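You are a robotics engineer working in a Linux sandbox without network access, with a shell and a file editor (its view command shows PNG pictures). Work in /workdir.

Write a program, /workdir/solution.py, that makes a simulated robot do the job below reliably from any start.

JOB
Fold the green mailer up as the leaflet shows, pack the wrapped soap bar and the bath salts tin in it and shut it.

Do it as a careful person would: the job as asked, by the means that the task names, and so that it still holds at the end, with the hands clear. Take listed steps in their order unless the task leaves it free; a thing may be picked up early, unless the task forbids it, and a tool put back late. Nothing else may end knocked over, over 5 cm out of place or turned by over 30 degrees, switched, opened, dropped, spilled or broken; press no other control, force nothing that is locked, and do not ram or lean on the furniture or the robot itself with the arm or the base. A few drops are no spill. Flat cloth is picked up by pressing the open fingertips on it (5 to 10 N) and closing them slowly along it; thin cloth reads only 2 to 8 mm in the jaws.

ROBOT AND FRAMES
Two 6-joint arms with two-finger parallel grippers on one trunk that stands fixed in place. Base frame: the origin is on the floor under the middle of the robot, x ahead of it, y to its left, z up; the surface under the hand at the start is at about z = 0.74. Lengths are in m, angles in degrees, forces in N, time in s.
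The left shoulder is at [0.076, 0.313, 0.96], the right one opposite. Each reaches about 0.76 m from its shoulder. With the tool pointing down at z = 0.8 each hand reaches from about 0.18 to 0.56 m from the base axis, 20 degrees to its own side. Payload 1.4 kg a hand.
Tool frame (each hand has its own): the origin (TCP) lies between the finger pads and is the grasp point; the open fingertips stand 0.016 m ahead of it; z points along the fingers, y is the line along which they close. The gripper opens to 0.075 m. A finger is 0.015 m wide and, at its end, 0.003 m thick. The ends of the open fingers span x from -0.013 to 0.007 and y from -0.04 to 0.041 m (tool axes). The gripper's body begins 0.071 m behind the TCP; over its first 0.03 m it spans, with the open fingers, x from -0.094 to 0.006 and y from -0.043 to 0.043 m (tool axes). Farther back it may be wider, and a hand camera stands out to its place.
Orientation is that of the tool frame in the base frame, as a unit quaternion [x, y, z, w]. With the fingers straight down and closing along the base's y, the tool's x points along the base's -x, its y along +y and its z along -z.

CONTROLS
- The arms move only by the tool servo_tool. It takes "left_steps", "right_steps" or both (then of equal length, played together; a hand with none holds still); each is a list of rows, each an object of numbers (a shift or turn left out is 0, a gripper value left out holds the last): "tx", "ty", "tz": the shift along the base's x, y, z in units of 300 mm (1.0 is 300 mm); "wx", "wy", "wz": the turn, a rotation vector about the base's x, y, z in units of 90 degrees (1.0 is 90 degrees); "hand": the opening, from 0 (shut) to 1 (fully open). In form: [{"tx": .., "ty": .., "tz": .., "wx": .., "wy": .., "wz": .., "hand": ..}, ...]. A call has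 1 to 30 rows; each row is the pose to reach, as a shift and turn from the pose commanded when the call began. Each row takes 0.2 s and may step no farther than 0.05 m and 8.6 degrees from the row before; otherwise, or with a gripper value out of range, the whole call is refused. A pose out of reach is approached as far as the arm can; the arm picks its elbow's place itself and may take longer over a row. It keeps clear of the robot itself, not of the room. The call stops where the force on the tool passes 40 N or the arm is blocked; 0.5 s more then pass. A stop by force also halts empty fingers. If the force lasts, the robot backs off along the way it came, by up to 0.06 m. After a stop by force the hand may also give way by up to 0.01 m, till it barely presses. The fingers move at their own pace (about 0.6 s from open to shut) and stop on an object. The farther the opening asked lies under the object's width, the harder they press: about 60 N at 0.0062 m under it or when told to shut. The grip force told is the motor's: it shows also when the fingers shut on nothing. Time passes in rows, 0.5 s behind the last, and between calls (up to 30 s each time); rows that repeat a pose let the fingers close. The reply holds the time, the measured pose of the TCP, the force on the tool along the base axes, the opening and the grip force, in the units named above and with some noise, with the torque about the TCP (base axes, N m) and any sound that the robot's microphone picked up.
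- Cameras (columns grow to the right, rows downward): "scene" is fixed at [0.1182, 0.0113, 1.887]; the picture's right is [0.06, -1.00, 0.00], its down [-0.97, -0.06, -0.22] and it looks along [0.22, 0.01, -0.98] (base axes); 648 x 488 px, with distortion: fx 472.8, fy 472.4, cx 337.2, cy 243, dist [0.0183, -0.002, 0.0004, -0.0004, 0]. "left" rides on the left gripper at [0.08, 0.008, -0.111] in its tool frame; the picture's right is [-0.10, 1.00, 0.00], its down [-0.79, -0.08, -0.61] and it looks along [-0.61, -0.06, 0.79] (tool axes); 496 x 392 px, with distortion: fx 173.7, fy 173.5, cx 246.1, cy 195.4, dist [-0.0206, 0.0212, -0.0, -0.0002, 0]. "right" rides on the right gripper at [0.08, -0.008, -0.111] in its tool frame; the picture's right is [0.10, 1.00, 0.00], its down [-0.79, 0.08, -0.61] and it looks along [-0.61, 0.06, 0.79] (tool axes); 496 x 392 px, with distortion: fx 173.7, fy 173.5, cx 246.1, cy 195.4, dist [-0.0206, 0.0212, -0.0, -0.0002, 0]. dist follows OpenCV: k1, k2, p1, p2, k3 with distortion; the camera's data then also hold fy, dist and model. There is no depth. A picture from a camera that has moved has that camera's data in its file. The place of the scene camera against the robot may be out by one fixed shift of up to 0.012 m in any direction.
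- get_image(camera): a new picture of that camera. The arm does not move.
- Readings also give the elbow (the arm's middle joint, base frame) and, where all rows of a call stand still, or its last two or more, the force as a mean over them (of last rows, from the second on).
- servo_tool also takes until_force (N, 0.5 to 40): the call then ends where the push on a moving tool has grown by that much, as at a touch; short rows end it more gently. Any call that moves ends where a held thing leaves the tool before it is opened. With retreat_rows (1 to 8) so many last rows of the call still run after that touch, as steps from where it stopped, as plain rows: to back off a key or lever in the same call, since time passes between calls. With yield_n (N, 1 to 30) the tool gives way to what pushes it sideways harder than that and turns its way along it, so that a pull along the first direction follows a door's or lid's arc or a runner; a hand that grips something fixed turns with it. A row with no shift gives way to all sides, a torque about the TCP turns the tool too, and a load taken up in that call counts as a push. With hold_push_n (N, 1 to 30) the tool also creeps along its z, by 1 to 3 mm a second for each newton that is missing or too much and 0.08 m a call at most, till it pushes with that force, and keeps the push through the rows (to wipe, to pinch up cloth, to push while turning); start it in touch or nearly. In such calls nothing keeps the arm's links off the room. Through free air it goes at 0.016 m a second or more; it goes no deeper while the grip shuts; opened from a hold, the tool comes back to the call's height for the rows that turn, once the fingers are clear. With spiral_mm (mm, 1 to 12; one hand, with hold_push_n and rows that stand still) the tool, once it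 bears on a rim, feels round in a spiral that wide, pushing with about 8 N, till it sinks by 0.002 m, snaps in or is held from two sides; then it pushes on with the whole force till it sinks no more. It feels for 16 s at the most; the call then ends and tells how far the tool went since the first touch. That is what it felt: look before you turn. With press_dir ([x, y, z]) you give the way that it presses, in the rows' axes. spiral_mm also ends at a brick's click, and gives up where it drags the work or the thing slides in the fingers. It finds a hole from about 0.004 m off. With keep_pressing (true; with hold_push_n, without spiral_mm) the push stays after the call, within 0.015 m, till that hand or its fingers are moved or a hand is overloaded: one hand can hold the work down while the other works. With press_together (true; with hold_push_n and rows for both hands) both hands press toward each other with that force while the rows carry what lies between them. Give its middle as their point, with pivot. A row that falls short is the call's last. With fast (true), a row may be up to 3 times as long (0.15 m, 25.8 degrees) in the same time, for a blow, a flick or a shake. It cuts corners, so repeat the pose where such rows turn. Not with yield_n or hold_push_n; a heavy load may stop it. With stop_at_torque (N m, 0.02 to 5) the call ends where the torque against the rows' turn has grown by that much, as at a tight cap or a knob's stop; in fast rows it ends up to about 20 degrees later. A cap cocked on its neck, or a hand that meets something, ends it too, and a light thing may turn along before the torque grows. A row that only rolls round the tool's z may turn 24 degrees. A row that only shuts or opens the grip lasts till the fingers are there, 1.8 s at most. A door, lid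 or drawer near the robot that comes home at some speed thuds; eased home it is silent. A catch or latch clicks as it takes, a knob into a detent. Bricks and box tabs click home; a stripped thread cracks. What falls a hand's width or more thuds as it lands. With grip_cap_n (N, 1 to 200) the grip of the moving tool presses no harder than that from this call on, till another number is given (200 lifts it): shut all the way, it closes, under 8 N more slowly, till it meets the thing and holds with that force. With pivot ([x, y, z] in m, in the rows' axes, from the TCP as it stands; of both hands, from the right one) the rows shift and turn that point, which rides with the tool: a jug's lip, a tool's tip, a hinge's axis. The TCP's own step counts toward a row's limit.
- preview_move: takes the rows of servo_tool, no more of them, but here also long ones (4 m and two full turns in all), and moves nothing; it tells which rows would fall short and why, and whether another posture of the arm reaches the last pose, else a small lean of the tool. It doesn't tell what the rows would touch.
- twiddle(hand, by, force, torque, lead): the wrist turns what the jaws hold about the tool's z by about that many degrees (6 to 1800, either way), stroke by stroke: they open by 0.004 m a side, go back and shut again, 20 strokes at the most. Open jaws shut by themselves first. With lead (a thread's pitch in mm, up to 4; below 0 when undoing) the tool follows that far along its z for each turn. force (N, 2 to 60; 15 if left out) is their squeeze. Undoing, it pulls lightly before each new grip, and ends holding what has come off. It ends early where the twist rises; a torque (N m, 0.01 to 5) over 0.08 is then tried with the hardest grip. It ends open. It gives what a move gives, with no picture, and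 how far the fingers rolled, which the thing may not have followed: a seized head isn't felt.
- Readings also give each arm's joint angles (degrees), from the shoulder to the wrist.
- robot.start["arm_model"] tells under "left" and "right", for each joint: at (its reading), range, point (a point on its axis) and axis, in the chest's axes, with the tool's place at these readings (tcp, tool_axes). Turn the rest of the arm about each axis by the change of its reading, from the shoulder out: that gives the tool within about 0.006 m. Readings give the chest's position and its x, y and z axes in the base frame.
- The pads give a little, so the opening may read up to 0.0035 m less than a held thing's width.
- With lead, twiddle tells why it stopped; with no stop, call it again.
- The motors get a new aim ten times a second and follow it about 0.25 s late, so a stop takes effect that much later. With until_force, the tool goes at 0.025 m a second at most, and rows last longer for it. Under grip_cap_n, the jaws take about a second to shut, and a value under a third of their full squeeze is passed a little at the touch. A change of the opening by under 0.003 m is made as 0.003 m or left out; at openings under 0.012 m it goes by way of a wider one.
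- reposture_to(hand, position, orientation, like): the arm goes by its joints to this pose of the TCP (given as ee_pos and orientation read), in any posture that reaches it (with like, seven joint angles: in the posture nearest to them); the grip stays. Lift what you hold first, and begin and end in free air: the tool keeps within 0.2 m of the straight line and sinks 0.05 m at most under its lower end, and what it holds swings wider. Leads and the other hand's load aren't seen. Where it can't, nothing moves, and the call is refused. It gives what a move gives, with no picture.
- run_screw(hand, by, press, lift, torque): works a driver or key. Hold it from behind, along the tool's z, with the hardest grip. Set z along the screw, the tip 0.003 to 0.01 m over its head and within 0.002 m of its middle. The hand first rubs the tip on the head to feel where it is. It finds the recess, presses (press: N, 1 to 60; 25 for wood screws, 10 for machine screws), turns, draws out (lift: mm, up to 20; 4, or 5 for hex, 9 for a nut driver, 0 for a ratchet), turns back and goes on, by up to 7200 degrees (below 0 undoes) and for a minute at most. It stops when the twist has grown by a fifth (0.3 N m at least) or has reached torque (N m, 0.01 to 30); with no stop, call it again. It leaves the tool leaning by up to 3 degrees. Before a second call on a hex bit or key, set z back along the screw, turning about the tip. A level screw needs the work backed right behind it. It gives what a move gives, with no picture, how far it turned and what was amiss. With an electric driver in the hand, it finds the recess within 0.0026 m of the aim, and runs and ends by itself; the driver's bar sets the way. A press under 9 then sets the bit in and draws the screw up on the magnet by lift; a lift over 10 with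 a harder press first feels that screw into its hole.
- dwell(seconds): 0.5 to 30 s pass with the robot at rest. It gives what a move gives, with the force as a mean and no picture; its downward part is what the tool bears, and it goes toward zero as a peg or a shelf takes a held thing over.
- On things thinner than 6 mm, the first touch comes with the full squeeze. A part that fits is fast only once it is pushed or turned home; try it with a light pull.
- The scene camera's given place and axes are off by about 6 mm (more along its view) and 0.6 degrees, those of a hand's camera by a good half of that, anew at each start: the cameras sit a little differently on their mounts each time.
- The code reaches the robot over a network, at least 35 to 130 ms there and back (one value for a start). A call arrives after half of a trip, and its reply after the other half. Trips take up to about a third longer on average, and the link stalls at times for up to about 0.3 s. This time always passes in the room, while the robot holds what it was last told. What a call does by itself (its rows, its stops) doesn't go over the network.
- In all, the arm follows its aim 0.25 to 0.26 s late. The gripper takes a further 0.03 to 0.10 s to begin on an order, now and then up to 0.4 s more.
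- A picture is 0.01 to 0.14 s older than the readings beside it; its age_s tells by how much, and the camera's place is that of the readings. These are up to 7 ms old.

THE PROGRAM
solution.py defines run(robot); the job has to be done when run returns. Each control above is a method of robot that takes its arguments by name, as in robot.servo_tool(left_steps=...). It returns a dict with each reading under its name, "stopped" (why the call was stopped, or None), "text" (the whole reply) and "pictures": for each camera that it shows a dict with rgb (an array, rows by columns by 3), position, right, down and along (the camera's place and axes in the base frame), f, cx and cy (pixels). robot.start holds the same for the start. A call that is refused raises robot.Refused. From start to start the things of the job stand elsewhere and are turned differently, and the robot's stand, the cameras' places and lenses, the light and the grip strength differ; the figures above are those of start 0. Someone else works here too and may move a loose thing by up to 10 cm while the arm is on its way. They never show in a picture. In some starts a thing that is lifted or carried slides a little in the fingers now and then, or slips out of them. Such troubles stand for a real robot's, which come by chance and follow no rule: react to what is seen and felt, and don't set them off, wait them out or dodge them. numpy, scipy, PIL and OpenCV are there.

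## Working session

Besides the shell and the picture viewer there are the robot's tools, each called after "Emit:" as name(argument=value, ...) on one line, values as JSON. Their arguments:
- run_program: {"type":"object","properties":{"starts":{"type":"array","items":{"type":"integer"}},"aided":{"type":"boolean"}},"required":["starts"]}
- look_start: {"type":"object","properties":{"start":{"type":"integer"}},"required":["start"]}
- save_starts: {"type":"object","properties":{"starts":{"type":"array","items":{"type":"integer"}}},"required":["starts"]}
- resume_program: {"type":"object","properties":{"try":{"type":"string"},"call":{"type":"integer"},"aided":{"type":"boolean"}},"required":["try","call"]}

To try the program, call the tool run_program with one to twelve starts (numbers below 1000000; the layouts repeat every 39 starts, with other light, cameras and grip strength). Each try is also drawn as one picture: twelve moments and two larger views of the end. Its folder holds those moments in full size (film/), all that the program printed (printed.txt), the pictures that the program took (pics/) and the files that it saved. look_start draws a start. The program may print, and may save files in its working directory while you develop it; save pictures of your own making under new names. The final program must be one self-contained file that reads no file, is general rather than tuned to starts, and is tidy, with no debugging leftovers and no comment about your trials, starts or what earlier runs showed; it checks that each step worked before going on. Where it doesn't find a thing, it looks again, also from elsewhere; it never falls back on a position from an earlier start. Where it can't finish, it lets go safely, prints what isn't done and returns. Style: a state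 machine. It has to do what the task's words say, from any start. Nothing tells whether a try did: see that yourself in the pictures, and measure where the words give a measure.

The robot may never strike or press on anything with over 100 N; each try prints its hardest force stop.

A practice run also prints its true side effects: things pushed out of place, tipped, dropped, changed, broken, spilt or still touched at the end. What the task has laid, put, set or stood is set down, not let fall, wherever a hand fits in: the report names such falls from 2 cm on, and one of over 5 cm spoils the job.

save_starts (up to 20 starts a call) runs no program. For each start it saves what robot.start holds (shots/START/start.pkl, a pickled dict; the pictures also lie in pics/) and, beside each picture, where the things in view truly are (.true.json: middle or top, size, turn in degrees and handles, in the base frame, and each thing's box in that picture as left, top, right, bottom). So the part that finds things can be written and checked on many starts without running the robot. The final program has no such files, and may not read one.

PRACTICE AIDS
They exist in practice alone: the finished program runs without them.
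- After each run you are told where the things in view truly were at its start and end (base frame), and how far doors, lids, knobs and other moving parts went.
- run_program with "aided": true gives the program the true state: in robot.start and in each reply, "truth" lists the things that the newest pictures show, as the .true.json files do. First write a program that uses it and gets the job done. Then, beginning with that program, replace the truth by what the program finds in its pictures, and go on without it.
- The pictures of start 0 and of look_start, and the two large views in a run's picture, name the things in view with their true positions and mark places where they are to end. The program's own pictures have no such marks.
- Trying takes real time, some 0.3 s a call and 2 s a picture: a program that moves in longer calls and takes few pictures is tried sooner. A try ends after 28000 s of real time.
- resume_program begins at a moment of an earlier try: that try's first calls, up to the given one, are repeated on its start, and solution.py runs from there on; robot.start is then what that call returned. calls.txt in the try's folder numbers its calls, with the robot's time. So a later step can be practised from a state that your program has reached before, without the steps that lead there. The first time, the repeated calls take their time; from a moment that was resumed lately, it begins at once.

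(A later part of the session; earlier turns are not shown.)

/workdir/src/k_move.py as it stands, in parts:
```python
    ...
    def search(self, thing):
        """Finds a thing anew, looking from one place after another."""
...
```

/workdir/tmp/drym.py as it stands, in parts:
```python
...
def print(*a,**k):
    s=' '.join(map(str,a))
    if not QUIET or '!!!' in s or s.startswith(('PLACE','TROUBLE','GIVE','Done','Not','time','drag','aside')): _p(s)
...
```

View /workdir/runs/136_start9/film.png

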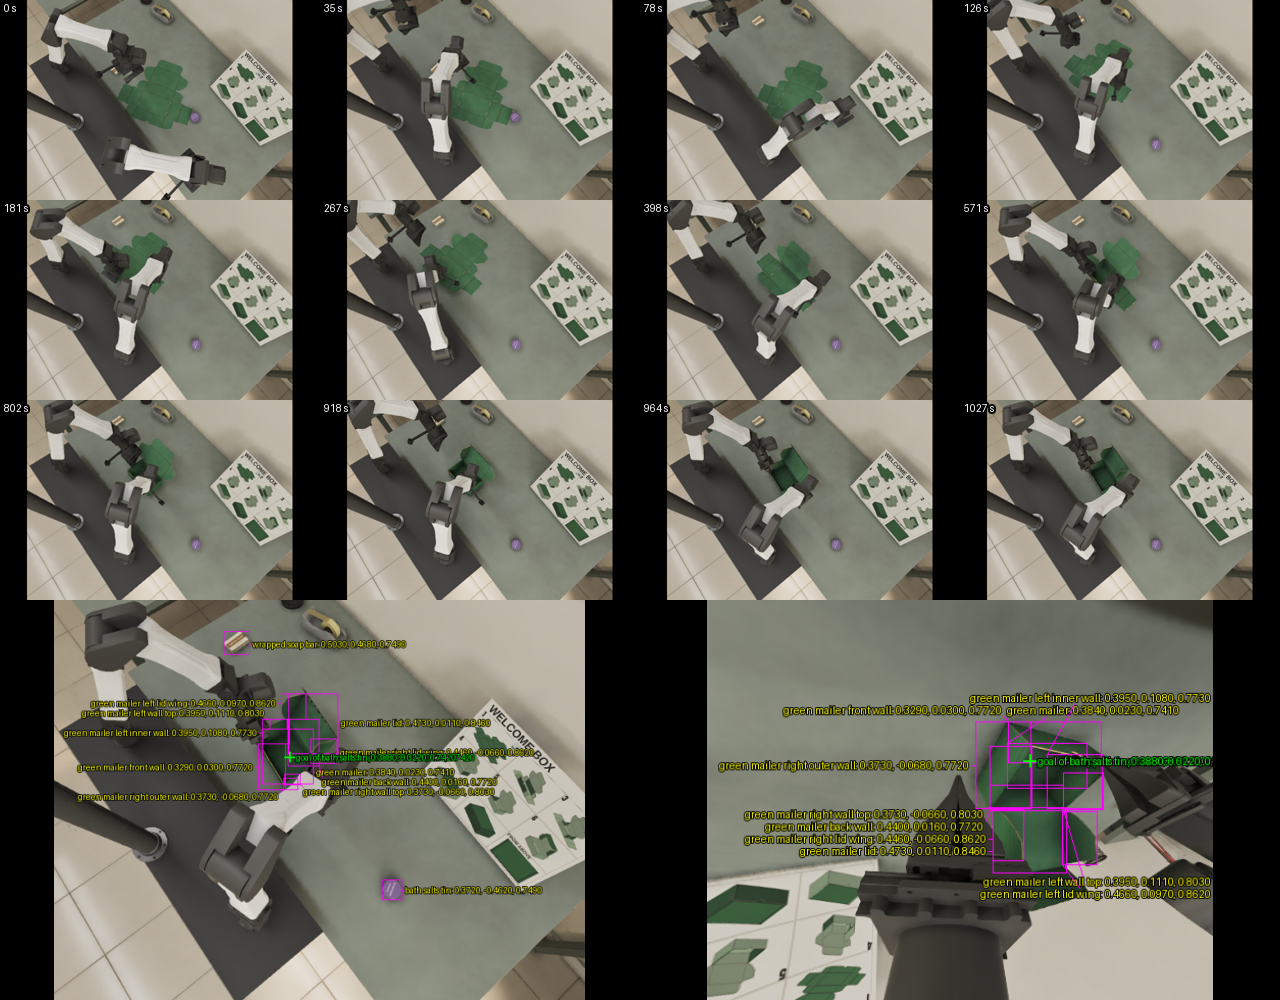

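```bash
cd /workdir && cat src/l_plan.py; cat tmp/ld.py; export DROP="zzz"; W=420 C=230 ./rs runs/135_start5 'STEP fold the right ears in 1' 90 | grep -v PIN | sed -E 's/ (earFL|earBL|wingL)=[-0-9]+//g'
```

```text
    # ------------------------------------------------------------ room to work

    def slack(self, s, *keys):
        """The least room that these keys leave to a hand.

        It is counted in degrees to the joints' ends, and in steps of 3 mm to the table's edge and to what stands
        at the back.
        """
        arm, rooms = self.rig.arms[HAND[s]], []
        for key in keys:
            edge = key.pose.t[0] - abs(key.pose.R[0, 1]) * (key.grip or 0) / 2 - self.table.near if key.push[2] < -2 else 1.0
            rooms += [min(self.table.clearance(*hand_balls(key.pose, key.grip)), edge) / 0.003,
                      arm.room(arm.angles_for(key.pose, arm.rest), key.grip, key.load)]
        return min(rooms)

    def rehearse(self, steps):
        """Gives the slack that these steps would have, as a function of the mailer's pose and of the least that matters."""
        actor, back = Rehearsal(self), self.box.pose.inverse()
        points = [self.box.rim()[0][::3]]
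        for step in steps:
            step.act(actor)
            actor.box = actor.box.folded(**{name: angle for name, (angle, _) in step.outcome.items()})
            points.append(actor.box.rim()[0][::3])
        points = back(np.vstack(points))
        keys = [(s, key.carried(back)) for s in HAND for key in actor.rig.noted[HAND[s]]]

        def slack(pose, enough=-90.0):
            least = 90.0
            for i, (s, key) in enumerate(keys):
                least = min(least, self.slack(s, key.carried(pose)))
                if least < enough:
                    keys.insert(0, keys.pop(i))           # the likeliest to rule out the next pose too
                    return least
            return min(least, self.table.clearance(pose(points)) / 0.003)
        return slack

    def place_for(self, steps):
        """A pose of the mailer that leaves room for these steps and is near the usual one; and the slack there."""
        slack, best, merit = self.rehearse(steps), (None, -90.0), -10.0
        for pose in PLACES:
            enough = max(merit + 40 * gap(pose, HOME), 2.0)
            if enough >= AMPLE:
                break
            if pose.t[0] > self.table.near + 0.05 and (room := slack(pose, enough)) > enough:
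                best, merit = (pose, room), min(room, AMPLE) - 40 * gap(pose, HOME)
        return best


class StandIn:
    """Takes the rig's place in a rehearsal: notes the keys and moves nothing."""

    def __init__(self, rig):
        self.keys, self.clicks, self.noted = dict(rig.keys), 0, {name: [] for name in SIDES}

    def move(self, speed=None, settle=None, squeeze=None, **paths):
        for name, path in paths.items():
            path = path if isinstance(path, list) else [path]
            for key in path:
                if not any(gap(key.pose, other.pose) < 0.008 and key.push[2] > other.push[2] - 2
                           for other in self.noted[name][-3:]):
                    self.noted[name].append(key)
            self.keys[name] = path[-1]

    def tip(self, name):
        return self.keys[name].pose

    def trim(self, *_, **__):
        pass

    def wait(self, _):
        pass


class Rehearsal(Job):
    """Goes through steps in thought, each with the result that is expected of it."""

    def __init__(self, job):
        self.rig, self.box, self.things, self.pinned = StandIn(job.rig), job.box, job.things, None
        self.loose, self.attempt = set(), 0

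    def see(self, *_):
        pass

    def peek(self, *_):
        pass

    def slack(self, *_):
        return AMPLE

    def gripping(self, *_):
        return True

    def seat_tabs(self, s):
        super().seat_tabs(s)
        return True

    def pack(self, thing):
        self.unpin()
        self.go(thing.side, self.packing_keys(thing))


exec(open('/workdir/tmp/base.py').read())
_src=open('/workdir/exp/dev.py').read()
exec(_src[:_src.index('def save(')].replace("def note(","def _note("))
def load(f):
    j=_dec(pickle.load(open(f,'rb'))); return j
def hand_cloud(grip=0.0):
    F=FINGERS.copy(); F[:,1]+=np.sign(F[:,1])*grip/2
    up=np.array([mm(x,y*(np.interp(z,(55,87),(24,36))+grip*500),-z) for z in range(58,87,4) for y in (-1,0,1) for x in np.linspace(np.interp(z,(55,87),(-72,-94)),6,12)])
    body=np.array([mm(x,y,-z) for z in (87,102,117) for y in np.linspace(-43,43,9) for x in np.linspace(-94,6,11)])
    sph=np.array([unit(v) for v in itertools.product((-1,0,1),repeat=3) if any(v)])
    balls=np.vstack([b[:3]+sph*b[3] for b in (mm(80,0,-127,24),mm(45,0,-125,15),mm(-44,0,-150,38),mm(-44,0,-200,38),mm(-44,0,-250,38))])
    return np.vstack([F,up,body,balls])
from scipy.spatial import cKDTree
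_PTS={}
for n in NAMES:
    lo,hi=OUTLINE[n].min(0),OUTLINE[n].max(0); G=np.array([(x,y,0) for x in np.arange(lo[0],hi[0]+1e-9,0.002) for y in np.arange(lo[1],hi[1]+1e-9,0.002)])
    _PTS[n]=G[panel_at(G)==NAMES.index(n)]
def cloud(box,names): return np.vstack([box.panels[n](_PTS[n]) for n in names])
def dist(A,B): return 1000*cKDTree(B).query(A)[0].min()
STEP fold the right ears in 1
[276] SEE 0.85 [0.33 0.071] -86.0 err [-0.6 2.4 -0.4] 
[282] . pressed earBR 156 y-88.0 front=91 back=70 earFR=-30 earBR=141 | [56.6 38.1 28.4] err [4.4 -0.2 3.] F [1.3, 0.5, -2.2] w 0.0
[290] SEE 0.87 [0.329 0.071] -86.2 err [-0.4 1.7 0.3] earBR*=80(-1)
PLACE [0.38 0. 0.741] -86 0 4 room 17 here -16 gap 0.088
[298] SEE 0.95 [0.381 0.004] -85.9 err [0. 2.3 -0.1] 
[302] SEE 0.92 [0.381 0.004] -85.9 err [0.3 2.4 -0.2] 
STEP fold the right ears in 1
[309] SEE 0.85 [0.385 0.004] -85.6 err [-0.2 2.7 -0.] 
[316] . pressed earFR 156 y-87.0 front=90 back=71 earFR=153 earBR=80 | [58.3 -39.8 21.] err [-9. 3.9 0.5] F [-5.3, -0.2, 2.1] w 0.0
[324] SEE 0.90 [0.384 0.004] -85.7 err [0.4 1.5 -0.2] earFR*=88(-1)
STEP lift the right flap 1
[329] SEE 0.90 [0.385 0.004] -85.6 err [1.4 1.9 0.] 
[333] . tipped y-87.0 front=90 innerR=40 earFR=90 earBR=99 | [177.7 -35.9 18.4] err [1.3 -1.9 -1.9] F [-2.9, -6.2, 16.4] w 0.0588
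[342] SEE 0.94 [0.383 0.007] -85.7 err [0. 1.4 -0.2] topR*=2(+2) innerR*=13(-2)
PLACE [0.356 0.1 0.741] -94 2 2 room 11 here -12 gap 0.1
[349] SEE 0.96 [0.358 0.097] -93.8 err [0.2 2.4 -0.2] 
[353] SEE 0.96 [0.359 0.097] -93.8 err [1.1 2.2 -0.2] 
STEP roll the right wall in 1
[360] SEE 0.90 [0.358 0.096] -93.3 err [0.3 1.7 0.1] 
[365] . touch up y-96.0 front=91 back=92 topR=-0 innerR=15 earFR=89 earBR=80 | [78.9 55.4 27.6] err [-10.1 -0.3 -3.1] F [-0.5, -0.5, -1.5] w 0.0
[369] . outer up y-93.0 front=92 back=84 outerR=84 topR=3 innerR=19 earFR=89 earBR=89 | [94.8 -6.6 63.] err [-0.5 2.2 0.9] F [-2.7, -3.2, 0.4] w 0.0284
[371] . arc y-93.0 front=92 back=84 outerR=52 topR=6 innerR=27 earFR=90 earBR=82 | [165.6 -31.3 18.8] err [-28. -68.1 -36.] F [-2.1, -5.5, 2.5] w 0.0284
[378] SEE 0.89 [0.353 0.108] -92.0 err [0.5 2.9 -0.5] outerR*=44(+1) topR*=-6(-7) innerR*=23(+6)
STEP roll the right wall in 2
[384] . outer up y-94.0 front=92 back=81 outerR=90 topR=11 innerR=30 earFR=90 earBR=90 | [92.3 -5.3 64.4] err [1. 4.7 8.2] F [-0.7, -1.2, 4.2] w 0.028
[386] . arc y-96.0 front=91 back=82 outerR=89 topR=76 innerR=93 earFR=90 earBR=89 | [108.2 -13.3 39.7] err [-6.4 -12.1 -15.1] F [0.5, 3.8, 5.8] w 0.0288
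[389] . rolled y-96.0 front=91 back=83 outerR=89 topR=68 innerR=90 earFR=90 earBR=89 | [85.3 -7. 13.7] err [0.8 -5.3 1.7] F [-4.9, -4.7, 1.8] w 0.028
[391] . pinched y-95.0 front=91 back=83 outerR=90 topR=70 innerR=110 earFR=90 earBR=90 | [94. -7.8 8.8] err [-0. -6. -1.2] F [4.2, 4.4, 0.0] w 0.006
[396] . dragged y-94.0 front=84 back=83 outerR=90 topR=71 innerR=109 earFR=90 earBR=90 | [90. -7.3 37.3] err [0.6 -2. -10.7] F [0.1, 0.1, -0.2] w 0.0064
[401] . dragged y-94.0 front=82 back=83 outerR=90 topR=68 innerR=112 earFR=90 earBR=90 | [90.2 -7.6 15.1] err [0.3 -2.2 -6.9] F [-0.1, -0.8, 1.6] w 0.0064
[406] . dragged y-94.0 front=82 back=83 outerR=90 topR=62 innerR=118 earFR=90 earBR=90 | [90.2 -7.5 32.3] err [0.4 -2.2 -15.7] F [0.3, -0.9, -1.2] w 0.006
[411] . dragged y-94.0 front=85 back=83 outerR=90 topR=61 innerR=119 earFR=90 earBR=90 | [90. -7.6 47.9] err [0.3 -2. -2.1] F [-1.2, -2.6, 2.5] w 0.0056
[419] SEE 0.88 [0.35 0.106] -92.4 err [0.3 2.5 0.1] outerR*=52(+1) topR*=34(-5) innerR*=78(+6) earBR=78(-4)
STEP roll the right wall in 3
[422] . outer up y-94.0 front=92 back=82 outerR=90 topR=39 innerR=71 earFR=90 earBR=90 | [73.6 -5.7 60.8] err [4.3 1.8 3.9] F [-3.9, -4.5, 1.8] w 0.036
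[425] . rolled y-94.0 front=91 back=82 outerR=89 topR=56 innerR=103 earFR=90 earBR=89 | [77.9 -6.5 13.5] err [1.6 2. 1.5] F [-4.5, -5.1, 1.6] w 0.0292
[427] . pinched y-94.0 front=91 back=82 outerR=90 topR=62 innerR=118 earFR=90 earBR=90 | [86.8 -7.3 7.3] err [0.7 1.2 -2.7] F [2.5, 4.0, -0.6] w 0.0056
[432] . dragged y-94.0 front=84 back=83 outerR=90 topR=65 innerR=115 earFR=90 earBR=90 | [87.3 -6.4 39.] err [1.6 0.7 -9.] F [0.0, -0.7, 0.9] w 0.006
[437] . dragged y-94.0 front=82 back=83 outerR=90 topR=64 innerR=116 earFR=90 earBR=90 | [87.5 -8.7 15.] err [-0.7 0.5 -7.] F [-0.2, 0.2, 1.2] w 0.0064
[442] . dragged y-94.0 front=82 back=83 outerR=90 topR=62 innerR=118 earFR=90 earBR=90 | [88.2 -6.6 29.7] err [1.4 -0.3 -18.3] F [0.7, 1.5, -1.2] w 0.006
[447] . dragged y-94.0 front=84 back=83 outerR=90 topR=64 innerR=116 earFR=90 earBR=90 | [89.3 -6.8 41.2] err [1.1 -1.3 -8.8] F [-1.5, -0.5, 0.4] w 0.0056
[455] SEE 0.87 [0.348 0.105] -92.8 err [0.5 2.3 -0.3] outerR*=54(+2) topR*=27(-11) innerR*=88(+17)
STEP roll the right wall in 4
[458] . outer up y-94.0 front=91 back=82 outerR=90 topR=39 innerR=71 earFR=90 earBR=90 | [72.6 -6.7 61.7] err [3.3 2.8 4.8] F [-3.9, -4.0, 1.7] w 0.036
[461] . rolled y-94.0 front=91 back=82 outerR=89 topR=56 innerR=103 earFR=90 earBR=89 | [76.9 -7.3 12.6] err [0.9 3.1 0.6] F [-4.7, -3.1, 0.9] w 0.028
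[463] . pinched y-94.0 front=91 back=82 outerR=90 topR=62 innerR=118 earFR=90 earBR=90 | [85.8 -9.4 7.6] err [-1.3 2.3 -2.4] F [2.8, 4.3, -0.1] w 0.0056
[468] . dragged y-94.0 front=84 back=83 outerR=90 topR=64 innerR=116 earFR=90 earBR=90 | [87.1 -6.4 41.] err [1.6 0.9 -7.] F [1.3, 1.1, 2.4] w 0.006
[473] . dragged y-94.0 front=82 back=83 outerR=90 topR=64 innerR=116 earFR=90 earBR=90 | [86.2 -8.6 16.2] err [-0.5 1.8 -5.8] F [-0.2, 1.0, 1.6] w 0.0064
[478] . dragged y-94.0 front=82 back=83 outerR=90 topR=61 innerR=119 earFR=90 earBR=90 | [86.4 -5.3 38.6] err [2.7 1.5 -9.4] F [-1.6, -1.8, 0.7] w 0.0056
[483] . dragged y-94.0 front=84 back=83 outerR=90 topR=64 innerR=115 earFR=90 earBR=90 | [86.9 -7.4 48.1] err [0.7 1.1 -1.9] F [-0.6, 0.2, 2.9] w 0.006
[491] SEE 0.86 [0.346 0.105] -92.9 err [0.3 1.4 -0.3] outerR*=54(+3) topR*=27(-11) innerR*=88(+16)
STEP roll the right wall in 5
[494] . outer up y-94.0 front=92 back=82 outerR=90 topR=38 innerR=71 earFR=90 earBR=90 | [72.5 -7.4 61.4] err [2.6 2.9 4.6] F [-3.4, -4.5, 1.6] w 0.036
[497] . rolled y-94.0 front=91 back=82 outerR=89 topR=55 innerR=104 earFR=90 earBR=89 | [77.2 -8. 13.4] err [0.1 2.8 1.4] F [-4.4, -2.8, 0.2] w 0.0292
[499] . pinched y-94.0 front=91 back=82 outerR=90 topR=61 innerR=119 earFR=90 earBR=90 | [86.1 -9.9 8.2] err [-1.8 2. -1.8] F [2.5, 4.3, 0.8] w 0.0056
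[504] . dragged y-94.0 tilt 1 front=85 back=83 outerR=90 topR=63 innerR=117 earFR=90 earBR=90 | [87.3 -9.4 37.] err [-1.3 0.8 -11.] F [-3.5, -1.7, 0.1] w 0.0064
[509] . dragged y-95.0 front=82 back=83 outerR=90 topR=63 innerR=117 earFR=90 earBR=90 | [87.5 -5.9 24.5] err [2.1 0.4 2.5] F [0.4, 1.3, 5.0] w 0.0064
```

```bash
cd /workdir && grep -n "FINGERS\b" -A3 src/c_arm.py src/e_model.py src/f_table.py | head -50; grep -n "def hand_balls" -A12 src/*.py | cut -d- -f3-; ./steps 134; for r in 134 135; do for d in runs/${r}_start*; do W=420 C=230 DROP="ear[FB][LR]|wing[LR]|front|back|lid" ./rs $d 'STEP roll the right' 200 | grep -E "outer up|arc|pinched y.*inner[LR]=(9|1)" | grep -v "tuck=" | sed -E 's/ outerR=90 topR=8[0-9] innerR=9[0-9] outerL/ outerL/; s/\| PIN.*//; s/ F \[.*//' | sed "s|^|${d:5} |" | head -6; done; done | grep -E "arc|outer up" | cut -c1-150
```

```text
src/c_arm.py:12:FINGERS = np.array([mm(x, side * np.interp(z, (0, 20, 40, 55), (2.5, 8, 15, 24)), -z)       # their skin, when shut
src/c_arm.py-13-                    for z in range(0, 56, 2) for side in (-1, 1)
src/c_arm.py-14-                    for x in np.linspace(np.interp(z, (0, 20, 40, 55), (-7, -26, -47, -72)), 6, 12)])
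src/c_arm.py-15-
src/c_arm.py:17:def hand_balls(tip, grip):
    """The middles and radii of balls that outline a hand with its fingertips at this pose."""
    middles = HAND_BALLS[:, :3].copy()
    middles[:4, 1] += np.sign(middles[:4, 1]) * (grip or 0) / 2
    return tip(middles), HAND_BALLS[:, 3]


class Arm:
    """One arm's kinematics, and the difference between where it is read to be and where it is."""

    def __init__(self, name, start):
        model, chest = start['arm_model'][name], np.array(start['chest position'])
        self.name = name
start1 | @0.464,0.15,-66 | !the right hand cannot reach [ 0.516 -0.042  0.845] | @0.464,0.15,-66 | lift front | !the right hand cannot reach [ 0.494 -0.07   0.859] | !the right hand cannot reach [ 0.492 -0.072  0.86 ] | !the right hand cannot reach [ 0.492 -0.072  0.86 ] | !the right hand cannot reach [ 0.492 -0.072  0.86 ] | !the right hand cannot reach [ 0.492 -0.072  0.86 ] | !the right hand cannot reach [ 0.492 -0.072  0.86 ] | !the right hand cannot reach [ 0.492 -0.072  0.86 ] | !the right hand cannot reach [ 0.492 -0.072  0.86 ] | !the right hand cannot reach [ 0.492 -0.072  0.86 ] | !the right hand cannot reach [ 0.492 -0.072  0.86 ] | !the right hand cannot reach [ 0.492 -0.072  0.86 ] | !the right hand cannot reach [ 0.492 -0.072  0.86 ] | !the right hand cannot reach [ 0.492 -0.072  0.86 ] | !the right hand cannot reach [ 0.492 -0.072  0.86 ] | !the right hand cannot reach [ 0.492 -0.072  0.86 ] | t=321.5
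start3 | @0.356,0.125,-82 | lift front x2 | lift lid's wing x2 | back | @0.38,0.,-86 | back x2 | @0.38,0.,-86 | front | left ears | left ears | right ears | right ears | lift right flap | roll right | lift left flap | roll left | @0.38,0.,-86 | tuck flap | left wing | right wing | @0.392,0.025,-82 | pack soap | pack tin | crease lid | shut lid | t=1093.9
start4 | !the tin is not in the fingers | @0.356,0.125,-78 | lift front | !a move was stopped: stopped in row 2 (left hand): the force on | lift front x3 | lift lid's wing x2 | back x2 | @0.368,0.,-94 | front | left ears | left ears | right ears | right ears | lift right flap | roll right | lift left flap | roll left | @0.356,0.,-82 | tuck flap | left wing | right wing x2 | @0.392,0.025,-82 | pack soap | pack tin | crease lid | shut lid | t=1150.8
start5 | @0.356,0.125,-82 | lift front x2 | lift lid's wing x2 | back | @0.38,0.,-86 | back x2 | @0.38,0.1,-94 | front | left ears | left ears | right ears | right ears | lift right flap | @0.356,0.1,-94 | roll right | lift left flap | roll left | @0.332,0.,-90 | tuck flap | left wing | right wing x2 | @0.404,0.05,-90 | right wing x3 | @0.416,0.025,-86 | pack soap | pack tin | @0.416,0.025,-86 | crease lid | shut lid | !a move was stopped: out of reach | shut lid x2 | !a move was stopped: out of reach | !the soap is nowhere to be seen | !the soap is nowhere to be seen | !the soap is nowhere to be seen | !the soap is nowhere to be seen | !the soap is nowhere to be seen | !the soap is nowhere to be seen | !the soap is nowhere to be seen | !the soap is nowhere to be seen | !the soap is nowhere to be seen | !the soap is nowhere to be seen | !the soap is nowhere to be seen | !the soap is nowhere to be seen | !the soap is nowhere to be seen | !the soap is nowhere to be seen | t=1580.8
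start6 | @0.356,0.125,-82 | lift front x5 | lift lid's wing | back | @0.38,0.,-86 | front | left ears | left ears | right ears | right ears | lift right flap | roll right | lift left flap | roll left | @0.38,0.,-82 | tuck flap | left wing | right wing | @0.416,0.025,-86 | pack soap | pack tin | crease lid | shut lid | t=1040.4
start7 | @0.368,0.15,-74 | lift front x3 | lift lid's wing x2 | back | @0.38,0.,-86 | back x2 | @0.392,0.025,-102 | front | left ears | left ears | right ears | right ears | lift right flap | roll right | lift left flap | roll left | @0.38,0.,-90 | tuck flap | left wing | right wing | @0.416,0.025,-86 | pack soap | pack tin | crease lid | shut lid x2 | t=1198.5
134_start3 [369] . outer up y-88.0 outerR=90 topR=7 innerR=20 | [95.5 -11.6 60.7] err [-5.6 1.3 -1.4]
134_start3 [371] . arc y-88.0 outerR=90 topR=104 innerR=41 | [97.6 -14.8 51.7] err [-7.5 -1.9 -3.1]
134_start3 [414] . outer up y-89.0 outerR=90 topR=90 innerR=90 outerL=90 topL=9 innerL=22 | [-98.4 -9.5 61.5] err [-3.5 1.3 -0.7]
134_start3 [416] . arc y-89.0 outerR=90 topR=90 innerR=90 outerL=89 topL=102 innerL=62 | [-100.3 -16.4 45.5] err [-9.2 4.1 -9.3]
134_start4 [392] . outer up y-92.0 outerR=90 topR=7 innerR=21 | [97.9 -11.3 61.1] err [-5.3 -0.7 -1.1]
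134_start4 [394] . arc y-92.0 outerR=89 topR=94 innerR=73 | [99.6 -14.8 46.7] err [-7.7 -3.3 -8.1]
134_start4 [437] . outer up y-92.0 outerR=90 topR=90 innerR=90 outerL=90 topL=8 innerL=23 | [-97.8 -7.7 61.3] err [-1.7 0.9 -0.8]
134_start4 [439] . arc y-92.0 outerR=90 topR=90 innerR=90 outerL=89 topL=101 innerL=63 | [-100. -13.5 44.1] err [-6. 4.3 -10.8]
134_start5 [369] . outer up y-95.0 outerR=90 topR=7 innerR=23 | [94.9 -5.8 62.8] err [0.4 2.1 5.]
134_start5 [371] . arc y-95.0 outerR=89 topR=101 innerR=63 outerL=1 | [98.6 -9.4 44.5] err [-2.3 -2.5 -10.3]
134_start5 [429] . outer up y-97.0 outerR=90 topR=97 innerR=84 outerL=90 topL=8 innerL=24 | [-96.4 -9.7 63.1] err [-3.7 -0.2 1.]
134_start5 [431] . arc y-96.0 outerR=90 topR=97 innerR=84 outerL=89 topL=101 innerL=63 | [-99.8 -19. 45.2] err [-11.3 5. -9.6]
134_start6 [352] . outer up y-87.0 outerR=90 topR=10 innerR=26 | [95.7 -9.9 62.6] err [-3.9 1.1 0.5]
134_start6 [354] . arc y-87.0 outerR=89 topR=101 innerR=63 outerL=1 | [100.4 -14.9 44.] err [-7.3 -4.9 -10.8]
134_start6 [401] . outer up y-88.0 outerR=90 topR=91 innerR=89 outerL=90 topL=7 innerL=21 | [-97.5 -11.5 61.4] err [-5.5 0.2 -0.7]
134_start6 [403] . arc y-87.0 outerR=90 topR=91 innerR=89 outerL=89 topL=101 innerL=63 | [-100.3 -16. 46.7] err [-9. 3.8 -8.1]
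134_start7 [367] . outer up y-99.0 outerR=90 topR=9 innerR=25 | [96.6 -8.5 61.5] err [-2.3 0.8 -0.7]
134_start7 [369] . arc y-99.0 outerR=89 topR=101 innerR=63 outerL=1 | [100.4 -11.7 43.8] err [-5.1 -3.6 -11.1]
134_start7 [420] . outer up y-101.0 outerR=90 topR=91 innerR=90 outerL=90 topL=9 innerL=24 | [-97.5 -9.6 61.7] err [-3.4 1.1 -0.4]
134_start7 [422] . arc y-101.0 outerR=90 topR=91 innerR=90 outerL=89 topL=101 innerL=63 | [-99. -15.9 41.6] err [-7.8 4.6 -13.2]
135_start1 [388] . outer up y-84.0 outerR=90 topR=7 innerR=23 | [95.9 -10.6 62.3] err [-4.7 0.5 0.2]
135_start1 [390] . arc y-84.0 outerR=89 topR=102 innerR=63 | [97. -15.2 42.6] err [-7.8 -2.1 -12.2]
135_start1 [433] . outer up y-86.0 outerR=90 topR=92 innerR=89 outerL=90 topL=9 innerL=24 | [-96.8 -10.1 61.2] err [-4. -0.6 -0.9]
135_start1 [435] . arc y-84.0 outerR=90 topR=92 innerR=89 outerL=89 topL=101 innerL=63 | [-104.1 -20.5 43.3] err [-14. 6.6 -11.5]
135_start10 [342] . outer up y-88.0 outerR=90 topR=8 innerR=23 | [97. -10.6 61.] err [-4.6 -0.2 -1.1]
135_start10 [344] . arc y-88.0 outerR=89 topR=97 innerR=68 outerL=1 | [100. -14.3 44.8] err [-6.8 -4.5 -10.]
135_start10 [387] . outer up y-90.0 outerR=90 topR=90 innerR=90 outerL=90 topL=10 innerL=24 | [-97.3 -10.7 62.4] err [-4.7 0.1 0.3]
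135_start10 [389] . arc y-90.0 outerR=90 topR=90 innerR=90 outerL=89 topL=101 innerL=63 | [-99.6 -16. 44.6] err [-8.9 3.4 -10.2]
135_start13 [340] . outer up y-88.0 outerR=90 topR=9 innerR=24 | [97.3 -9.8 61.1] err [-3.8 -0.4 -1.]
135_start13 [342] . arc y-88.0 outerR=89 topR=101 innerR=63 outerL=1 | [99.8 -14.9 44.6] err [-7.5 -4. -10.2]
135_start13 [385] . outer up y-89.0 outerR=90 topR=91 innerR=89 outerL=90 topL=9 innerL=24 | [-97.6 -8.8 62.9] err [-2.8 0.6 0.7]
135_start13 [387] . arc y-89.0 outerR=90 topR=91 innerR=89 outerL=89 topL=101 innerL=63 | [-100.8 -14.4 45.6] err [-7.1 4.8 -9.2]
135_start26 [364] . outer up y-87.0 outerR=90 topR=10 innerR=26 | [97.1 -10.1 62.] err [-4.1 -0.3 -0.1]
135_start26 [366] . arc y-87.0 outerR=89 topR=101 innerR=63 outerL=1 | [100.6 -16.2 42.9] err [-8.6 -5.2 -11.9]
135_start26 [409] . outer up y-88.0 outerR=90 topR=92 innerR=89 outerL=90 topL=9 innerL=24 | [-96.2 -10.4 62.1] err [-4.3 -1. 0.]
135_start26 [411] . arc y-88.0 outerR=90 topR=92 innerR=89 outerL=89 topL=102 innerL=62 | [-99.8 -14.2 46.2] err [-7.1 3.5 -8.7]
135_start5 [369] . outer up y-93.0 outerR=84 topR=3 innerR=19 | [94.8 -6.6 63.] err [-0.5 2.2 0.9]
135_start5 [371] . arc y-93.0 outerR=52 topR=6 innerR=27 | [165.6 -31.3 18.8] err [-28. -68.1 -36.]
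135_start5 [384] . outer up y-94.0 outerR=90 topR=11 innerR=30 | [92.3 -5.3 64.4] err [1. 4.7 8.2]
135_start5 [386] . arc y-96.0 outerR=89 topR=76 innerR=93 | [108.2 -13.3 39.7] err [-6.4 -12.1 -15.1]
135_start5 [422] . outer up y-94.0 outerR=90 topR=39 innerR=71 | [73.6 -5.7 60.8] err [4.3 1.8 3.9]
135_start7 [356] . outer up y-95.0 outerR=90 topR=8 innerR=24 | [95.3 -10.7 62.] err [-4.5 2.1 -0.1]
135_start7 [358] . arc y-95.0 outerR=89 topR=101 innerR=64 outerL=1 | [98.9 -13.6 45.7] err [-6.5 -2.4 -9.1]
135_start7 [401] . outer up y-98.0 outerL=90 topL=9 innerL=25 | [-96.9 -9.7 62.4] err [-3.6 0.4 0.3]
135_start7 [403] . arc y-98.0 outerL=89 topL=101 innerL=63 | [-99.5 -15.2 43.3] err [-7.3 4.6 -11.5]
135_start8 [337] . outer up y-84.0 outerR=90 topR=6 innerR=20 | [96.5 -10.6 60.9] err [-4.5 0.1 -1.2]
135_start8 [339] . arc y-84.0 outerR=88 topR=91 innerR=30 | [98.8 -13.4 54.7] err [-5.8 -3.4 -0.1]
135_start8 [382] . outer up y-85.0 outerR=90 topR=90 innerR=90 outerL=90 topL=10 innerL=25 | [-97.2 -10.6 61.8] err [-4.5 -0.2 -0.3]
135_start8 [384] . arc y-85.0 outerR=90 topR=90 innerR=90 outerL=89 topL=101 innerL=63 | [-100.1 -13.8 44.9] err [-6.8 3.6 -10.]
135_start9 [342] . outer up y-86.0 outerR=90 topR=8 innerR=25 | [98.8 -10.6 60.9] err [-4.4 -2.1 -4.2]
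135_start9 [344] . arc y-86.0 outerR=89 topR=101 innerR=63 outerL=1 | [100.5 -15. 43.9] err [-7.4 -5.1 -10.9]
135_start9 [387] . outer up y-87.0 outerL=90 topL=7 innerL=22 | [-95.7 -11.4 61.6] err [-5.2 -1.6 -0.5]
135_start9 [389] . arc y-87.0 outerL=89 topL=102 innerL=62 | [-99.4 -14.2 49.1] err [-7.1 3.1 -5.8]
```

```bash
cd /workdir && sed -n '/STEP roll the right wall in 1/,/STEP roll the right wall in 3/p' runs/135_start5/log.txt | sed -E 's/ (ear|wing|lid)[A-Z]*\*?=[-0-9()+]+//g' | cut -c1-200 | head -24; cat src/k_move.py
```

```text
STEP roll the right wall in 1
SAVED call 353 t=773.9 
[360] SEE 0.90 3.8s at [0.358 0.096] -93.3 off [-0.8 -0.5  0.4] err [0.3 1.7 0.1] tilt 0 front=90(-1) back=73(+1) topR=2(+2) innerR=14(-1)
[365]   . touch up M [0.367, 0.088, 0.741] yaw -96.0 tilt 0 front=91 back=92 topR=-0 innerR=15
   [365]  right tip [0.4086 0.0142 0.7686] box [78.9 55.4 27.6] err [-10.1  -0.3  -3.1] [0.  2.3 1.1] F [-0.5, -0.5, -1.5] w 0.0
   [365] PIN left tip [0.3023 0.1551 0.7804] box [-55.6 -58.9  39.4] err [-4.7  2.9 -2.6] [ 0.7  0.6 -1. ] F [1.2, 0.8, 8.3] w 0.0016
[369]   . outer up M [0.366, 0.1, 0.741] yaw -93.0 tilt 0 front=92 back=84 outerR=84 topR=3 innerR=19
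   [369]  right tip [0.3458 0.002  0.804 ] box [94.8 -6.6 63. ] err [-0.5  2.2  0.9] [ 0.7 -0.3  0.4] F [-2.7, -3.2, 0.4] w 0.0284
   [369] PIN left tip [0.2988 0.1633 0.7799] box [-63.6 -62.9  38.9] err [-8.2 11.1 -3.1] [2.7 2.  0.9] F [0.2, 1.1, 11.6] w 0.0016
[371]   . arc M [0.366, 0.1, 0.741] yaw -93.0 tilt 0 front=92 back=84 outerR=52 topR=6 innerR=27
   [371]  right tip [ 0.3171 -0.0673  0.7598] box [165.6 -31.3  18.8] err [-28.  -68.1 -36. ] [-14.4   6.   -1.2] F [-2.1, -5.5, 2.5] w 0.0284
   [371] PIN left tip [0.2987 0.1633 0.7799] box [-63.6 -63.   38.9] err [-8.3 11.1 -3.1] [2.7 2.  0.9] F [0.4, 2.1, 11.9] w 0.0016
[378] SEE 0.89 16.2s at [0.353 0.108] -92.0 off [-5.1 12.1  1.3] err [ 0.5  2.9 -0.5] tilt 0 front=91(-1) back=83(+1) outerR*=44(+1) topR*=-6(-7) innerR*=23(+6)
STEP roll the right wall in 2
SAVED call 378 t=824.7 
[384]   . outer up M [0.366, 0.1, 0.741] yaw -94.0 tilt 0 front=92 back=81 outerR=90 topR=11 innerR=30
   [384]  right tip [0.3444 0.0162 0.8054] box [92.3 -5.3 64.4] err [1.  4.7 8.2] [ 1.5 -0.4  0.6] F [-0.7, -1.2, 4.2] w 0.028
   [384] PIN left tip [0.2989 0.1632 0.7798] box [-53.  -55.9  38.8] err [-8.2 10.9 -3.2] [2.8 2.  0.9] F [0.9, 2.2, 10.8] w 0.0016
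[386]   . arc M [0.364, 0.091, 0.741] yaw -96.0 tilt 0 front=91 back=82 outerR=89 topR=76 innerR=93
   [386]  right tip [0.3358 0.0006 0.7807] box [108.2 -13.3  39.7] err [ -6.4 -12.1 -15.1] [-2.6  2.4 -0.5] F [0.5, 3.8, 5.8] w 0.0288
   [386] PIN left tip [0.2993 0.1579 0.78  ] box [-47.7 -55.3  39. ] err [-7.8  5.7 -3. ] [ 2.   1.4 -0.3] F [-0.7, -0.8, 9.6] w 0.0016
[389]   . rolled M [0.364, 0.091, 0.741] yaw -96.0 tilt 0 front=91 back=83 outerR=89 topR=68 innerR=90
   [389]  right tip [0.3429 0.0233 0.7547] box [85.3 -7.  13.7] err [ 0.8 -5.3  1.7] [-1.1 -0.3 -0.3] F [-4.9, -4.7, 1.8] w 0.028
   [389] PIN left tip [0.2992 0.158  0.78  ] box [-47.8 -55.3  39. ] err [-7.8  5.8 -3. ] [ 2.   1.4 -0.3] F [0.2, -1.1, 8.6] w 0.0016

    # ------------------------------------------------------------ sliding the mailer

    def stop_toward(self, goal):
        """Where to slide the mailer next, on a way to the goal that keeps it off what stands at the back."""
        now, rim = self.box.pose, self.box.pose.inverse()(self.box.rim()[0][::3])

        def cost(a, b):
            step = b.minus(a)
            nearness = [max(0, 0.02 - self.table.clearance(a.nudged(step * k)(rim))) for k in np.linspace(0.1, 1, 10)]
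            return 0.01 + gap(a, b) * (1 + 200 * sum(nearness))

        stops = [Pose(a.t + vec(dx, dy, 0), b.R) for a in (now, goal) for b in (now, goal)
                 for dx in (0, -0.03, -0.06) for dy in (0, 0.05) if a.t[0] + dx > max(0.29, self.table.near + 0.05)]
        stop = min((s for s in stops if gap(now, s) > 0.025), key=lambda s: cost(now, s) + cost(s, goal), default=goal)
        step = (stop if cost(now, stop) + cost(stop, goal) < cost(now, goal) else goal).minus(now)
        return now.nudged(step / max(1, np.linalg.norm(step[:3]) / 0.12, abs(step[5]) / np.radians(30)))

    def drag(self, goal, force=7.0):
        """Slides the blank to this pose with a fingertip of each hand pressed on it; tells whether there was a hold."""
        box, step = self.box, goal.minus(self.box.pose)
        low = max(map(abs, box.angles.values())) < 40
        spots = [spot for spot in DRAG_SPOTS
                 if sum(abs(box.angles[name]) for name in lineage(NAMES[panel_at(mm(*spot))])[:-1]) < 7]
        poses = [box.pose.nudged(step * k) for k in np.linspace(0, 1, 4)]
        options = {s: [] for s in HAND}
        for s, spot in itertools.product(HAND, spots if low else DRAG_SPOTS[:4]):
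            track = np.array([pose(mm(*spot, 2)) for pose in poses])
            for R in [hand_axes(s * 40, out) for out in (4, 20, -12)] if low else \
                    [self.axes(s, lean) for lean in ((20, 0, 20), (24, 0, 60), (24, 25, 45))]:
                push = force * (0.3 * unit(track[-1] - track[0]) - UP)
                slack = self.slack(s, *[Key(point, R, push=push) for point in track])
                options[s].append((min(12, slack), track, R, push))
        pairs = [(min(a[0], b[0]) + 15 * min((a[1] - b[1])[:, 1].min(), 0.34), a, b)
                 for a in options[LEFT] for b in options[RIGHT]
                 if (a[1] - b[1])[:, 1].min() > 0.22 and min(a[0], b[0]) > 3]
        if not pairs:
            return False
        holds = {name: option[1:] for name, option in zip(SIDES, max(pairs, key=lambda pair: pair[0])[1:])}
        self.rig.move(squeeze=40, **{name: [Key(track[0] + 0.07 * UP, R, 0.0), Key(track[0] + 0.014 * UP, R, speed=0.1),
                                            Key(track[0], R, speed=0.025), Key(track[0], R, push=-force * UP, wait=1)]
                                     for name, (track, R, _) in holds.items()})
        for name in SIDES: rep(self, name, 'down')
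        self.rig.move(speed=0.07, **{name: [Key(point + self.rig.tip(name).t - track[0] + 0.001 * UP, R, push=push) for point in track]
                                     for name, (track, R, push) in holds.items()})
        for name in SIDES:
            rep(self, name, 'dragged')
            self.rig.trim(name, np.eye(3)[:2], 0.004, 0.03)
        for name in SIDES: rep(self, name, 'trimmed')
        self.rig.move(**{name: [*self.let_up(s), self.raised(self.rig.here(name), 0.09)] for s, name in HAND.items()})
        self.see(goal)
        return True

    def tow(self, goal):
        """Slides the half-made mailer to this pose by its front wall."""
        box, s = self.box, LEFT if self.box.pose.t[1] > -0.02 else RIGHT
        hold, step = self.on_front(s, box.angles['front'], 0.0).pose, goal.minus(box.pose)
        held = [box.pose.nudged(step * k) @ box.pose.inverse() @ hold for k in np.linspace(0, 1, 4)]
        self.take_front(s)
        self.go(s, [*[Key(pose.t + 0.003 * UP, pose.R) for pose in held], Key(held[-1].t, held[-1].R)], speed=0.06)
        self.rig.trim(HAND[s], np.eye(3)[:2], 0.003)
        free = Key(held[-1].t, held[-1].R, 0.036, wait=3)
        self.box = Mailer(goal, box.angles)
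        self.go(s, [free, self.backed(free, 0.07), self.ready(s)])
        self.see(goal)

    def bring(self, goal, slack):
        """Slides the mailer, stroke by stroke, till it is near the goal and has about as much slack as there."""
        self.unpin()
        enough = min(slack(goal), AMPLE) - 3
        for _ in range(12):
            left = gap(self.box.pose, goal)
            if left < 0.007 or left < 0.02 and slack(self.box.pose) > enough:
                break
            stop = self.stop_toward(goal)
            if self.box.angles['front'] > 65:
                self.tow(stop)
            elif not any(self.drag(self.box.pose.nudged(stop.minus(self.box.pose) * k)) for k in (1, 0.5, 0.25)):
                raise Trouble('there is no hold to slide the blank by')
        if gap(self.box.pose, goal) > 0.03:
            raise Trouble('the mailer does not slide to its place')
        self.rig.move(**{name: self.ready(s) for s, name in HAND.items()})
        self.see()

    # ------------------------------------------------------------ the soap and the tin

    def best_heading(self, s, point, headings, tilt):
        """Of these headings of the hand at a point on the table: the best one's slack, and that heading."""
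        def slack(yaw):
            return self.slack(s, *[Key(point + z * UP, hand_axes(yaw, tilt)) for z in (0.005, 0.07)])
        return max(((min(slack(yaw), 14), yaw) for yaw in headings), key=lambda pair: pair[0])

    def grasp_for(self, thing, tilt):
        """The slack and the heading of the best grasp of a thing with the fingers tilted so."""
        s, point = thing.side, thing.pose.t
        outward = heading(point - self.rig.arms[HAND[s]].points[0])
        if thing.round:
            return self.best_heading(s, point, [outward + s * a for a in (0, 25, -25, 50, 75, 100)], tilt)
        along = wrap(2 * (heading(thing.pose.R[:, 0]) - outward)) / 2
        return self.best_heading(s, point, [outward + along, outward + along - np.copysign(180, along)], tilt)

    def search(self, thing):
        """Finds a thing anew, looking from one place after another."""
        name, side = HAND[thing.side], -thing.side
        views = [self.rig.look(camera) for camera in ('scene', *SIDES)]
        for x, y, z, yaw in LOOKOUTS:
            if thing.find(views):
                return
            self.rig.move(**{name: Key((x, side * y, z), hand_axes(side * yaw, 10), OPENING)})
            views = [self.rig.look(name), self.rig.look('scene')]
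        if not thing.find(views):
            raise Trouble(f'the {thing.name} is nowhere to be seen')

    def hover(self, thing, R):
        """Looks at a thing from close by; tells whether it still lies about where it lay."""
        s = thing.side
        over = thing.pose.t + np.interp(-R[2, 2], (0.75, 0.9), (0.16, 0.085)) * UP - 0.02 * R[:, 2]
        back = unit((self.rig.arms[HAND[s]].points[0] - over) * (1, 1, 0))
        keys = [Key(over + back * d, R, OPENING) for d in np.arange(0, 0.17, 0.02)]
        self.go(s, next((key for key in keys if self.slack(s, key) > 3), keys[-1]), speed=0.2, settle=2)
        score, pose = thing.fit([self.rig.look(HAND[s])], thing.pose.t, 0.024, 0.06)
        note('hover', thing.name, round(score, 2), pose.minus(thing.pose))
        same = score > 0.3 and abs(pose.R[:, 0] @ thing.pose.R[:, 0]) > cos(20)
        if score > 0.3:
            thing.pose = pose
        else:
            self.search(thing)
        return same

    def pick(self, thing, yaw, tilt):
        """Takes hold of a thing, and gives the heading that the hand then has."""
        s, before = thing.side, thing.pose
        if not self.hover(thing, hand_axes(yaw, tilt)) or self.holds(thing):
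            raise Moved(f'the {thing.name} had been moved')
        yaw += wrap(2 * np.degrees(thing.pose.minus(before)[5])) / 2
        hold = Key(thing.pose.t + 0.0055 * UP, hand_axes(yaw, tilt), OPENING, speed=0.05)
        self.go(s, [self.raised(hold, 0.05), self.raised(hold, 0.028), hold])
        self.go(s, Key(hold.pose.t, hold.pose.R, 0.0, wait=7), squeeze=20)
        self.check_grip(thing)
        return yaw

    def check_grip(self, thing):
        if abs(self.rig.width(HAND[thing.side]) - thing.width + 0.001) > 0.004:
            self.lost.add(thing.name)
            raise Moved(f'the {thing.name} is not in the fingers')

    def set_down(self, thing, point, R):
        """Lowers the held thing till it stands, and lets go of it."""
        s, foot, opening = thing.side, point + 0.0055 * UP, thing.width + 0.008
        self.go(s, [Key(foot + 0.01 * UP, R, speed=0.08), Key(foot, R, push=-2 * UP, speed=0.03, wait=1)])
        self.check_grip(thing)
        self.go(s, [Key(foot, R, opening, wait=3), Key(foot + 0.09 * UP, R, opening, speed=0.08)])
        thing.pose = Pose(vec(*point[:2], TABLE), rz(0 if thing.round else heading(R[:, 1]) - 90))

    def draw_near(self, thing, toward):
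        """Slides a thing that is too far to grasp with the shut fingertips on its top."""
        s = thing.side
        outward = heading(thing.pose.t - self.rig.arms[HAND[s]].points[0])
        for tilt in (44, 52, 60):
            R = hand_axes(outward, tilt) @ rz(-s * 90)
            if self.slack(s, *[Key(thing.pose.t + z * UP, R) for z in (0.02, 0.07)]) > 10:
                break
        if not self.hover(thing, hand_axes(outward, 42)):
            raise Moved(f'the {thing.name} had been moved')
        top, shift = thing.pose.t + (thing.HEIGHT + 0.003) * UP, 0.13 * unit(toward - thing.pose.t)
        self.go(s, [Key(top + 0.05 * UP, R, 0.0), Key(top + 0.01 * UP, R), Key(top, R, push=-5 * UP, speed=0.03, wait=1),
                    Key(top + shift, R, push=10 * shift - 5 * UP, speed=0.06), Key(top + shift + 0.07 * UP, R)], squeeze=40)
        self.search(thing)

    def put_aside(self, thing):
        """Takes a thing to its own side of the table, where it is out of the way and easy to take."""
        s, spot = thing.side, self.spot_for(thing)
        for tilt in (20, 35, 5, -10):
            (here, yaw), (there, end) = self.grasp_for(thing, tilt), self.best_heading(s, spot, ASIDE_HEADINGS[s], tilt)
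            if min(here, there) > 7:
                break
        else:
            return self.draw_near(thing, (spot + vec(0.45, -s * 0.2, TABLE)) / 2)
        yaw = self.pick(thing, yaw, tilt)
        start = thing.pose.t
        self.go(s, [Key(start + (spot - start) * k + 0.022 * UP, hand_axes(yaw + (end - yaw) * k, tilt), speed=speed)
                    for k, speed in ((0, 0.05), (0.33, 0.12), (0.67, 0.12), (1, 0.12))])
        self.set_down(thing, spot, hand_axes(end, tilt))
        self.hover(thing, hand_axes(end, tilt))

    def spot_for(self, thing):
        s = thing.side
        spots = [vec(max(x, self.table.near + 0.06), -s * 0.47, TABLE) for x in ASIDE_DEPTHS[s]]
        return max(spots, key=lambda spot: self.best_heading(s, spot, ASIDE_HEADINGS[s], 20)[0])

    def packing_keys(self, thing):
        """The way of the hand that holds a thing, from beside the mailer to the thing's place in it."""
        x, y, turned = PACKED_AT[thing.name]
        point, R = self.box.at(x, y, CARD * 500), hand_axes(self.box.yaw + turned, 20)
        return [Key(self.box.at(thing.side * 180, -40, 100), R), Key(self.box.at(x, -40, 95), R),
                Key(point + 0.085 * UP, R), Key(point + 0.0055 * UP, R)]

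    def pack(self, thing):
        s = thing.side
        self.unpin()
        slack, yaw = self.grasp_for(thing, 20)
        if slack < 4:
            self.put_aside(thing)
            raise Moved(f'the {thing.name} lay awkwardly')
        yaw = self.pick(thing, yaw, 20)
        beside, before, over, down = self.packing_keys(thing)
        end, lifted = yaw + wrap(heading(over.pose.R[:, 1]) - 90 - yaw), thing.pose.t + 0.03 * UP
        way = [Key(lifted, hand_axes(yaw, 20), speed=0.06),
               Key((lifted + beside.pose.t) / 2, hand_axes((yaw + end) / 2, 20)), beside, before, over]
        try:
            self.go(s, way, speed=0.12)
            self.check_place()
        except Trouble:
            self.check_grip(thing)
            if gap(self.rig.keys[HAND[s]].pose, way[0].pose) > 0.05:
                self.go(s, way[::-1], speed=0.12)
            self.set_down(thing, thing.pose.t, way[0].pose.R)
            raise
        self.check_grip(thing)
        self.rig.trim(HAND[s], np.eye(3)[:2], 0.002)
        self.set_down(thing, down.pose.t - 0.0055 * UP, down.pose.R)
        score, thing.pose = thing.fit([self.rig.look(HAND[s])], thing.pose.t, 0.024)
        note('packed', thing.name, round(score, 2), self.box.pose.inverse()(thing.pose.t))
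        self.go(s, [before, beside, self.ready(s)])
        if score < 0.25:
            self.search(thing)

    def holds(self, thing):
        """Whether the thing lies in the mailer."""
        x, y, _ = np.abs(self.box.pose.inverse()(thing.outline())).max(0)
        return self.locked('front') and x < 0.09 and y < 0.06
```

```bash
cd /workdir && python3 - <<'EOF'
import glob,re
import numpy as np
for d in sorted(glob.glob('runs/13[45]_start*')):
    L=open(d+'/log.txt').read().split('\n'); o=[]
    for i,l in enumerate(L):
        m=re.search(r'\. (touch up|outer up|arc|pressed ear\w+) ',l)
        if m and i+2<len(L) and 'PIN' in L[i+2]:
            e=np.array(re.search(r'err \[([^]]*)\]',L[i+2])[1].split(),float)
            o.append(f"{m[1].replace('pressed ear','')[:5]}:{e[0]:.0f},{e[1]:.0f}")
    print(d[5:],' '.join(o))
EOF
```

```text
134_start1 
134_start3 BL:-2,-1 FL:-2,-1 BR:-3,2 FR:-4,3 touch:-5,3 outer:-4,4 arc:-4,4 outer:-4,-3 arc:-4,-3
134_start4 BL:-1,-3 FL:-1,-3 BR:-2,4 FR:-2,4 touch:-3,3 outer:-3,4 arc:-3,4 outer:-4,-3 arc:-4,-3
134_start5 BL:-1,-3 FL:-2,-3 BR:-4,1 FR:-4,1 touch:-3,3 outer:-3,3 arc:-3,3 outer:-1,-4 arc:-2,-4
134_start6 BL:-2,-0 FL:-2,0 BR:-3,4 FR:-3,4 touch:-2,1 outer:-2,1 arc:-2,0 outer:-2,-4 arc:-2,-3
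134_start7 BL:-1,-2 FL:-1,-3 BR:-1,3 FR:-1,2 touch:1,0 outer:1,0 arc:1,0 outer:-2,-3 arc:-2,-3
135_start1 BL:2,-1 FL:2,-1 BR:-3,4 FR:-4,4 touch:-4,3 outer:-5,4 arc:-5,4 outer:0,-3 arc:-0,-0
135_start10 BL:-2,-4 FL:-2,-5 BR:-2,4 FR:-3,4 touch:-5,2 outer:-4,3 arc:-4,2 outer:1,-2 arc:1,-2
135_start13 BL:-1,-1 FL:-1,-1 BR:0,4 FR:1,3 touch:-1,3 outer:-1,3 arc:-1,3 outer:-1,-3 arc:-1,-3
135_start26 BL:-1,-1 FL:-1,-1 BR:-2,3 FR:-2,4 touch:-1,3 outer:0,3 arc:0,3 outer:-3,-1 arc:-2,-1
135_start5 BL:-2,-3 FL:-2,-4 BR:-4,2 FR:-2,0 touch:-5,3 outer:-8,11 arc:-8,11 outer:-8,11 arc:-8,6 outer:-4,1 outer:-4,3 outer:-4,4
135_start7 BL:1,-1 FL:1,-1 BR:-1,3 FR:-1,3 touch:-1,1 outer:-1,2 arc:-1,2 outer:-0,-3 arc:0,-3
135_start8 BL:-2,-0 FL:-1,-0 BR:-0,1 FR:-0,1 touch:-0,3 outer:-1,4 arc:-1,4 outer:-2,-3 arc:-2,-3
135_start9 BL:-0,-1 FL:-0,-1 BR:-2,2 FR:-1,2 touch:-3,2 outer:-2,2 arc:-2,2 outer:0,-3 arc:0,-3
```

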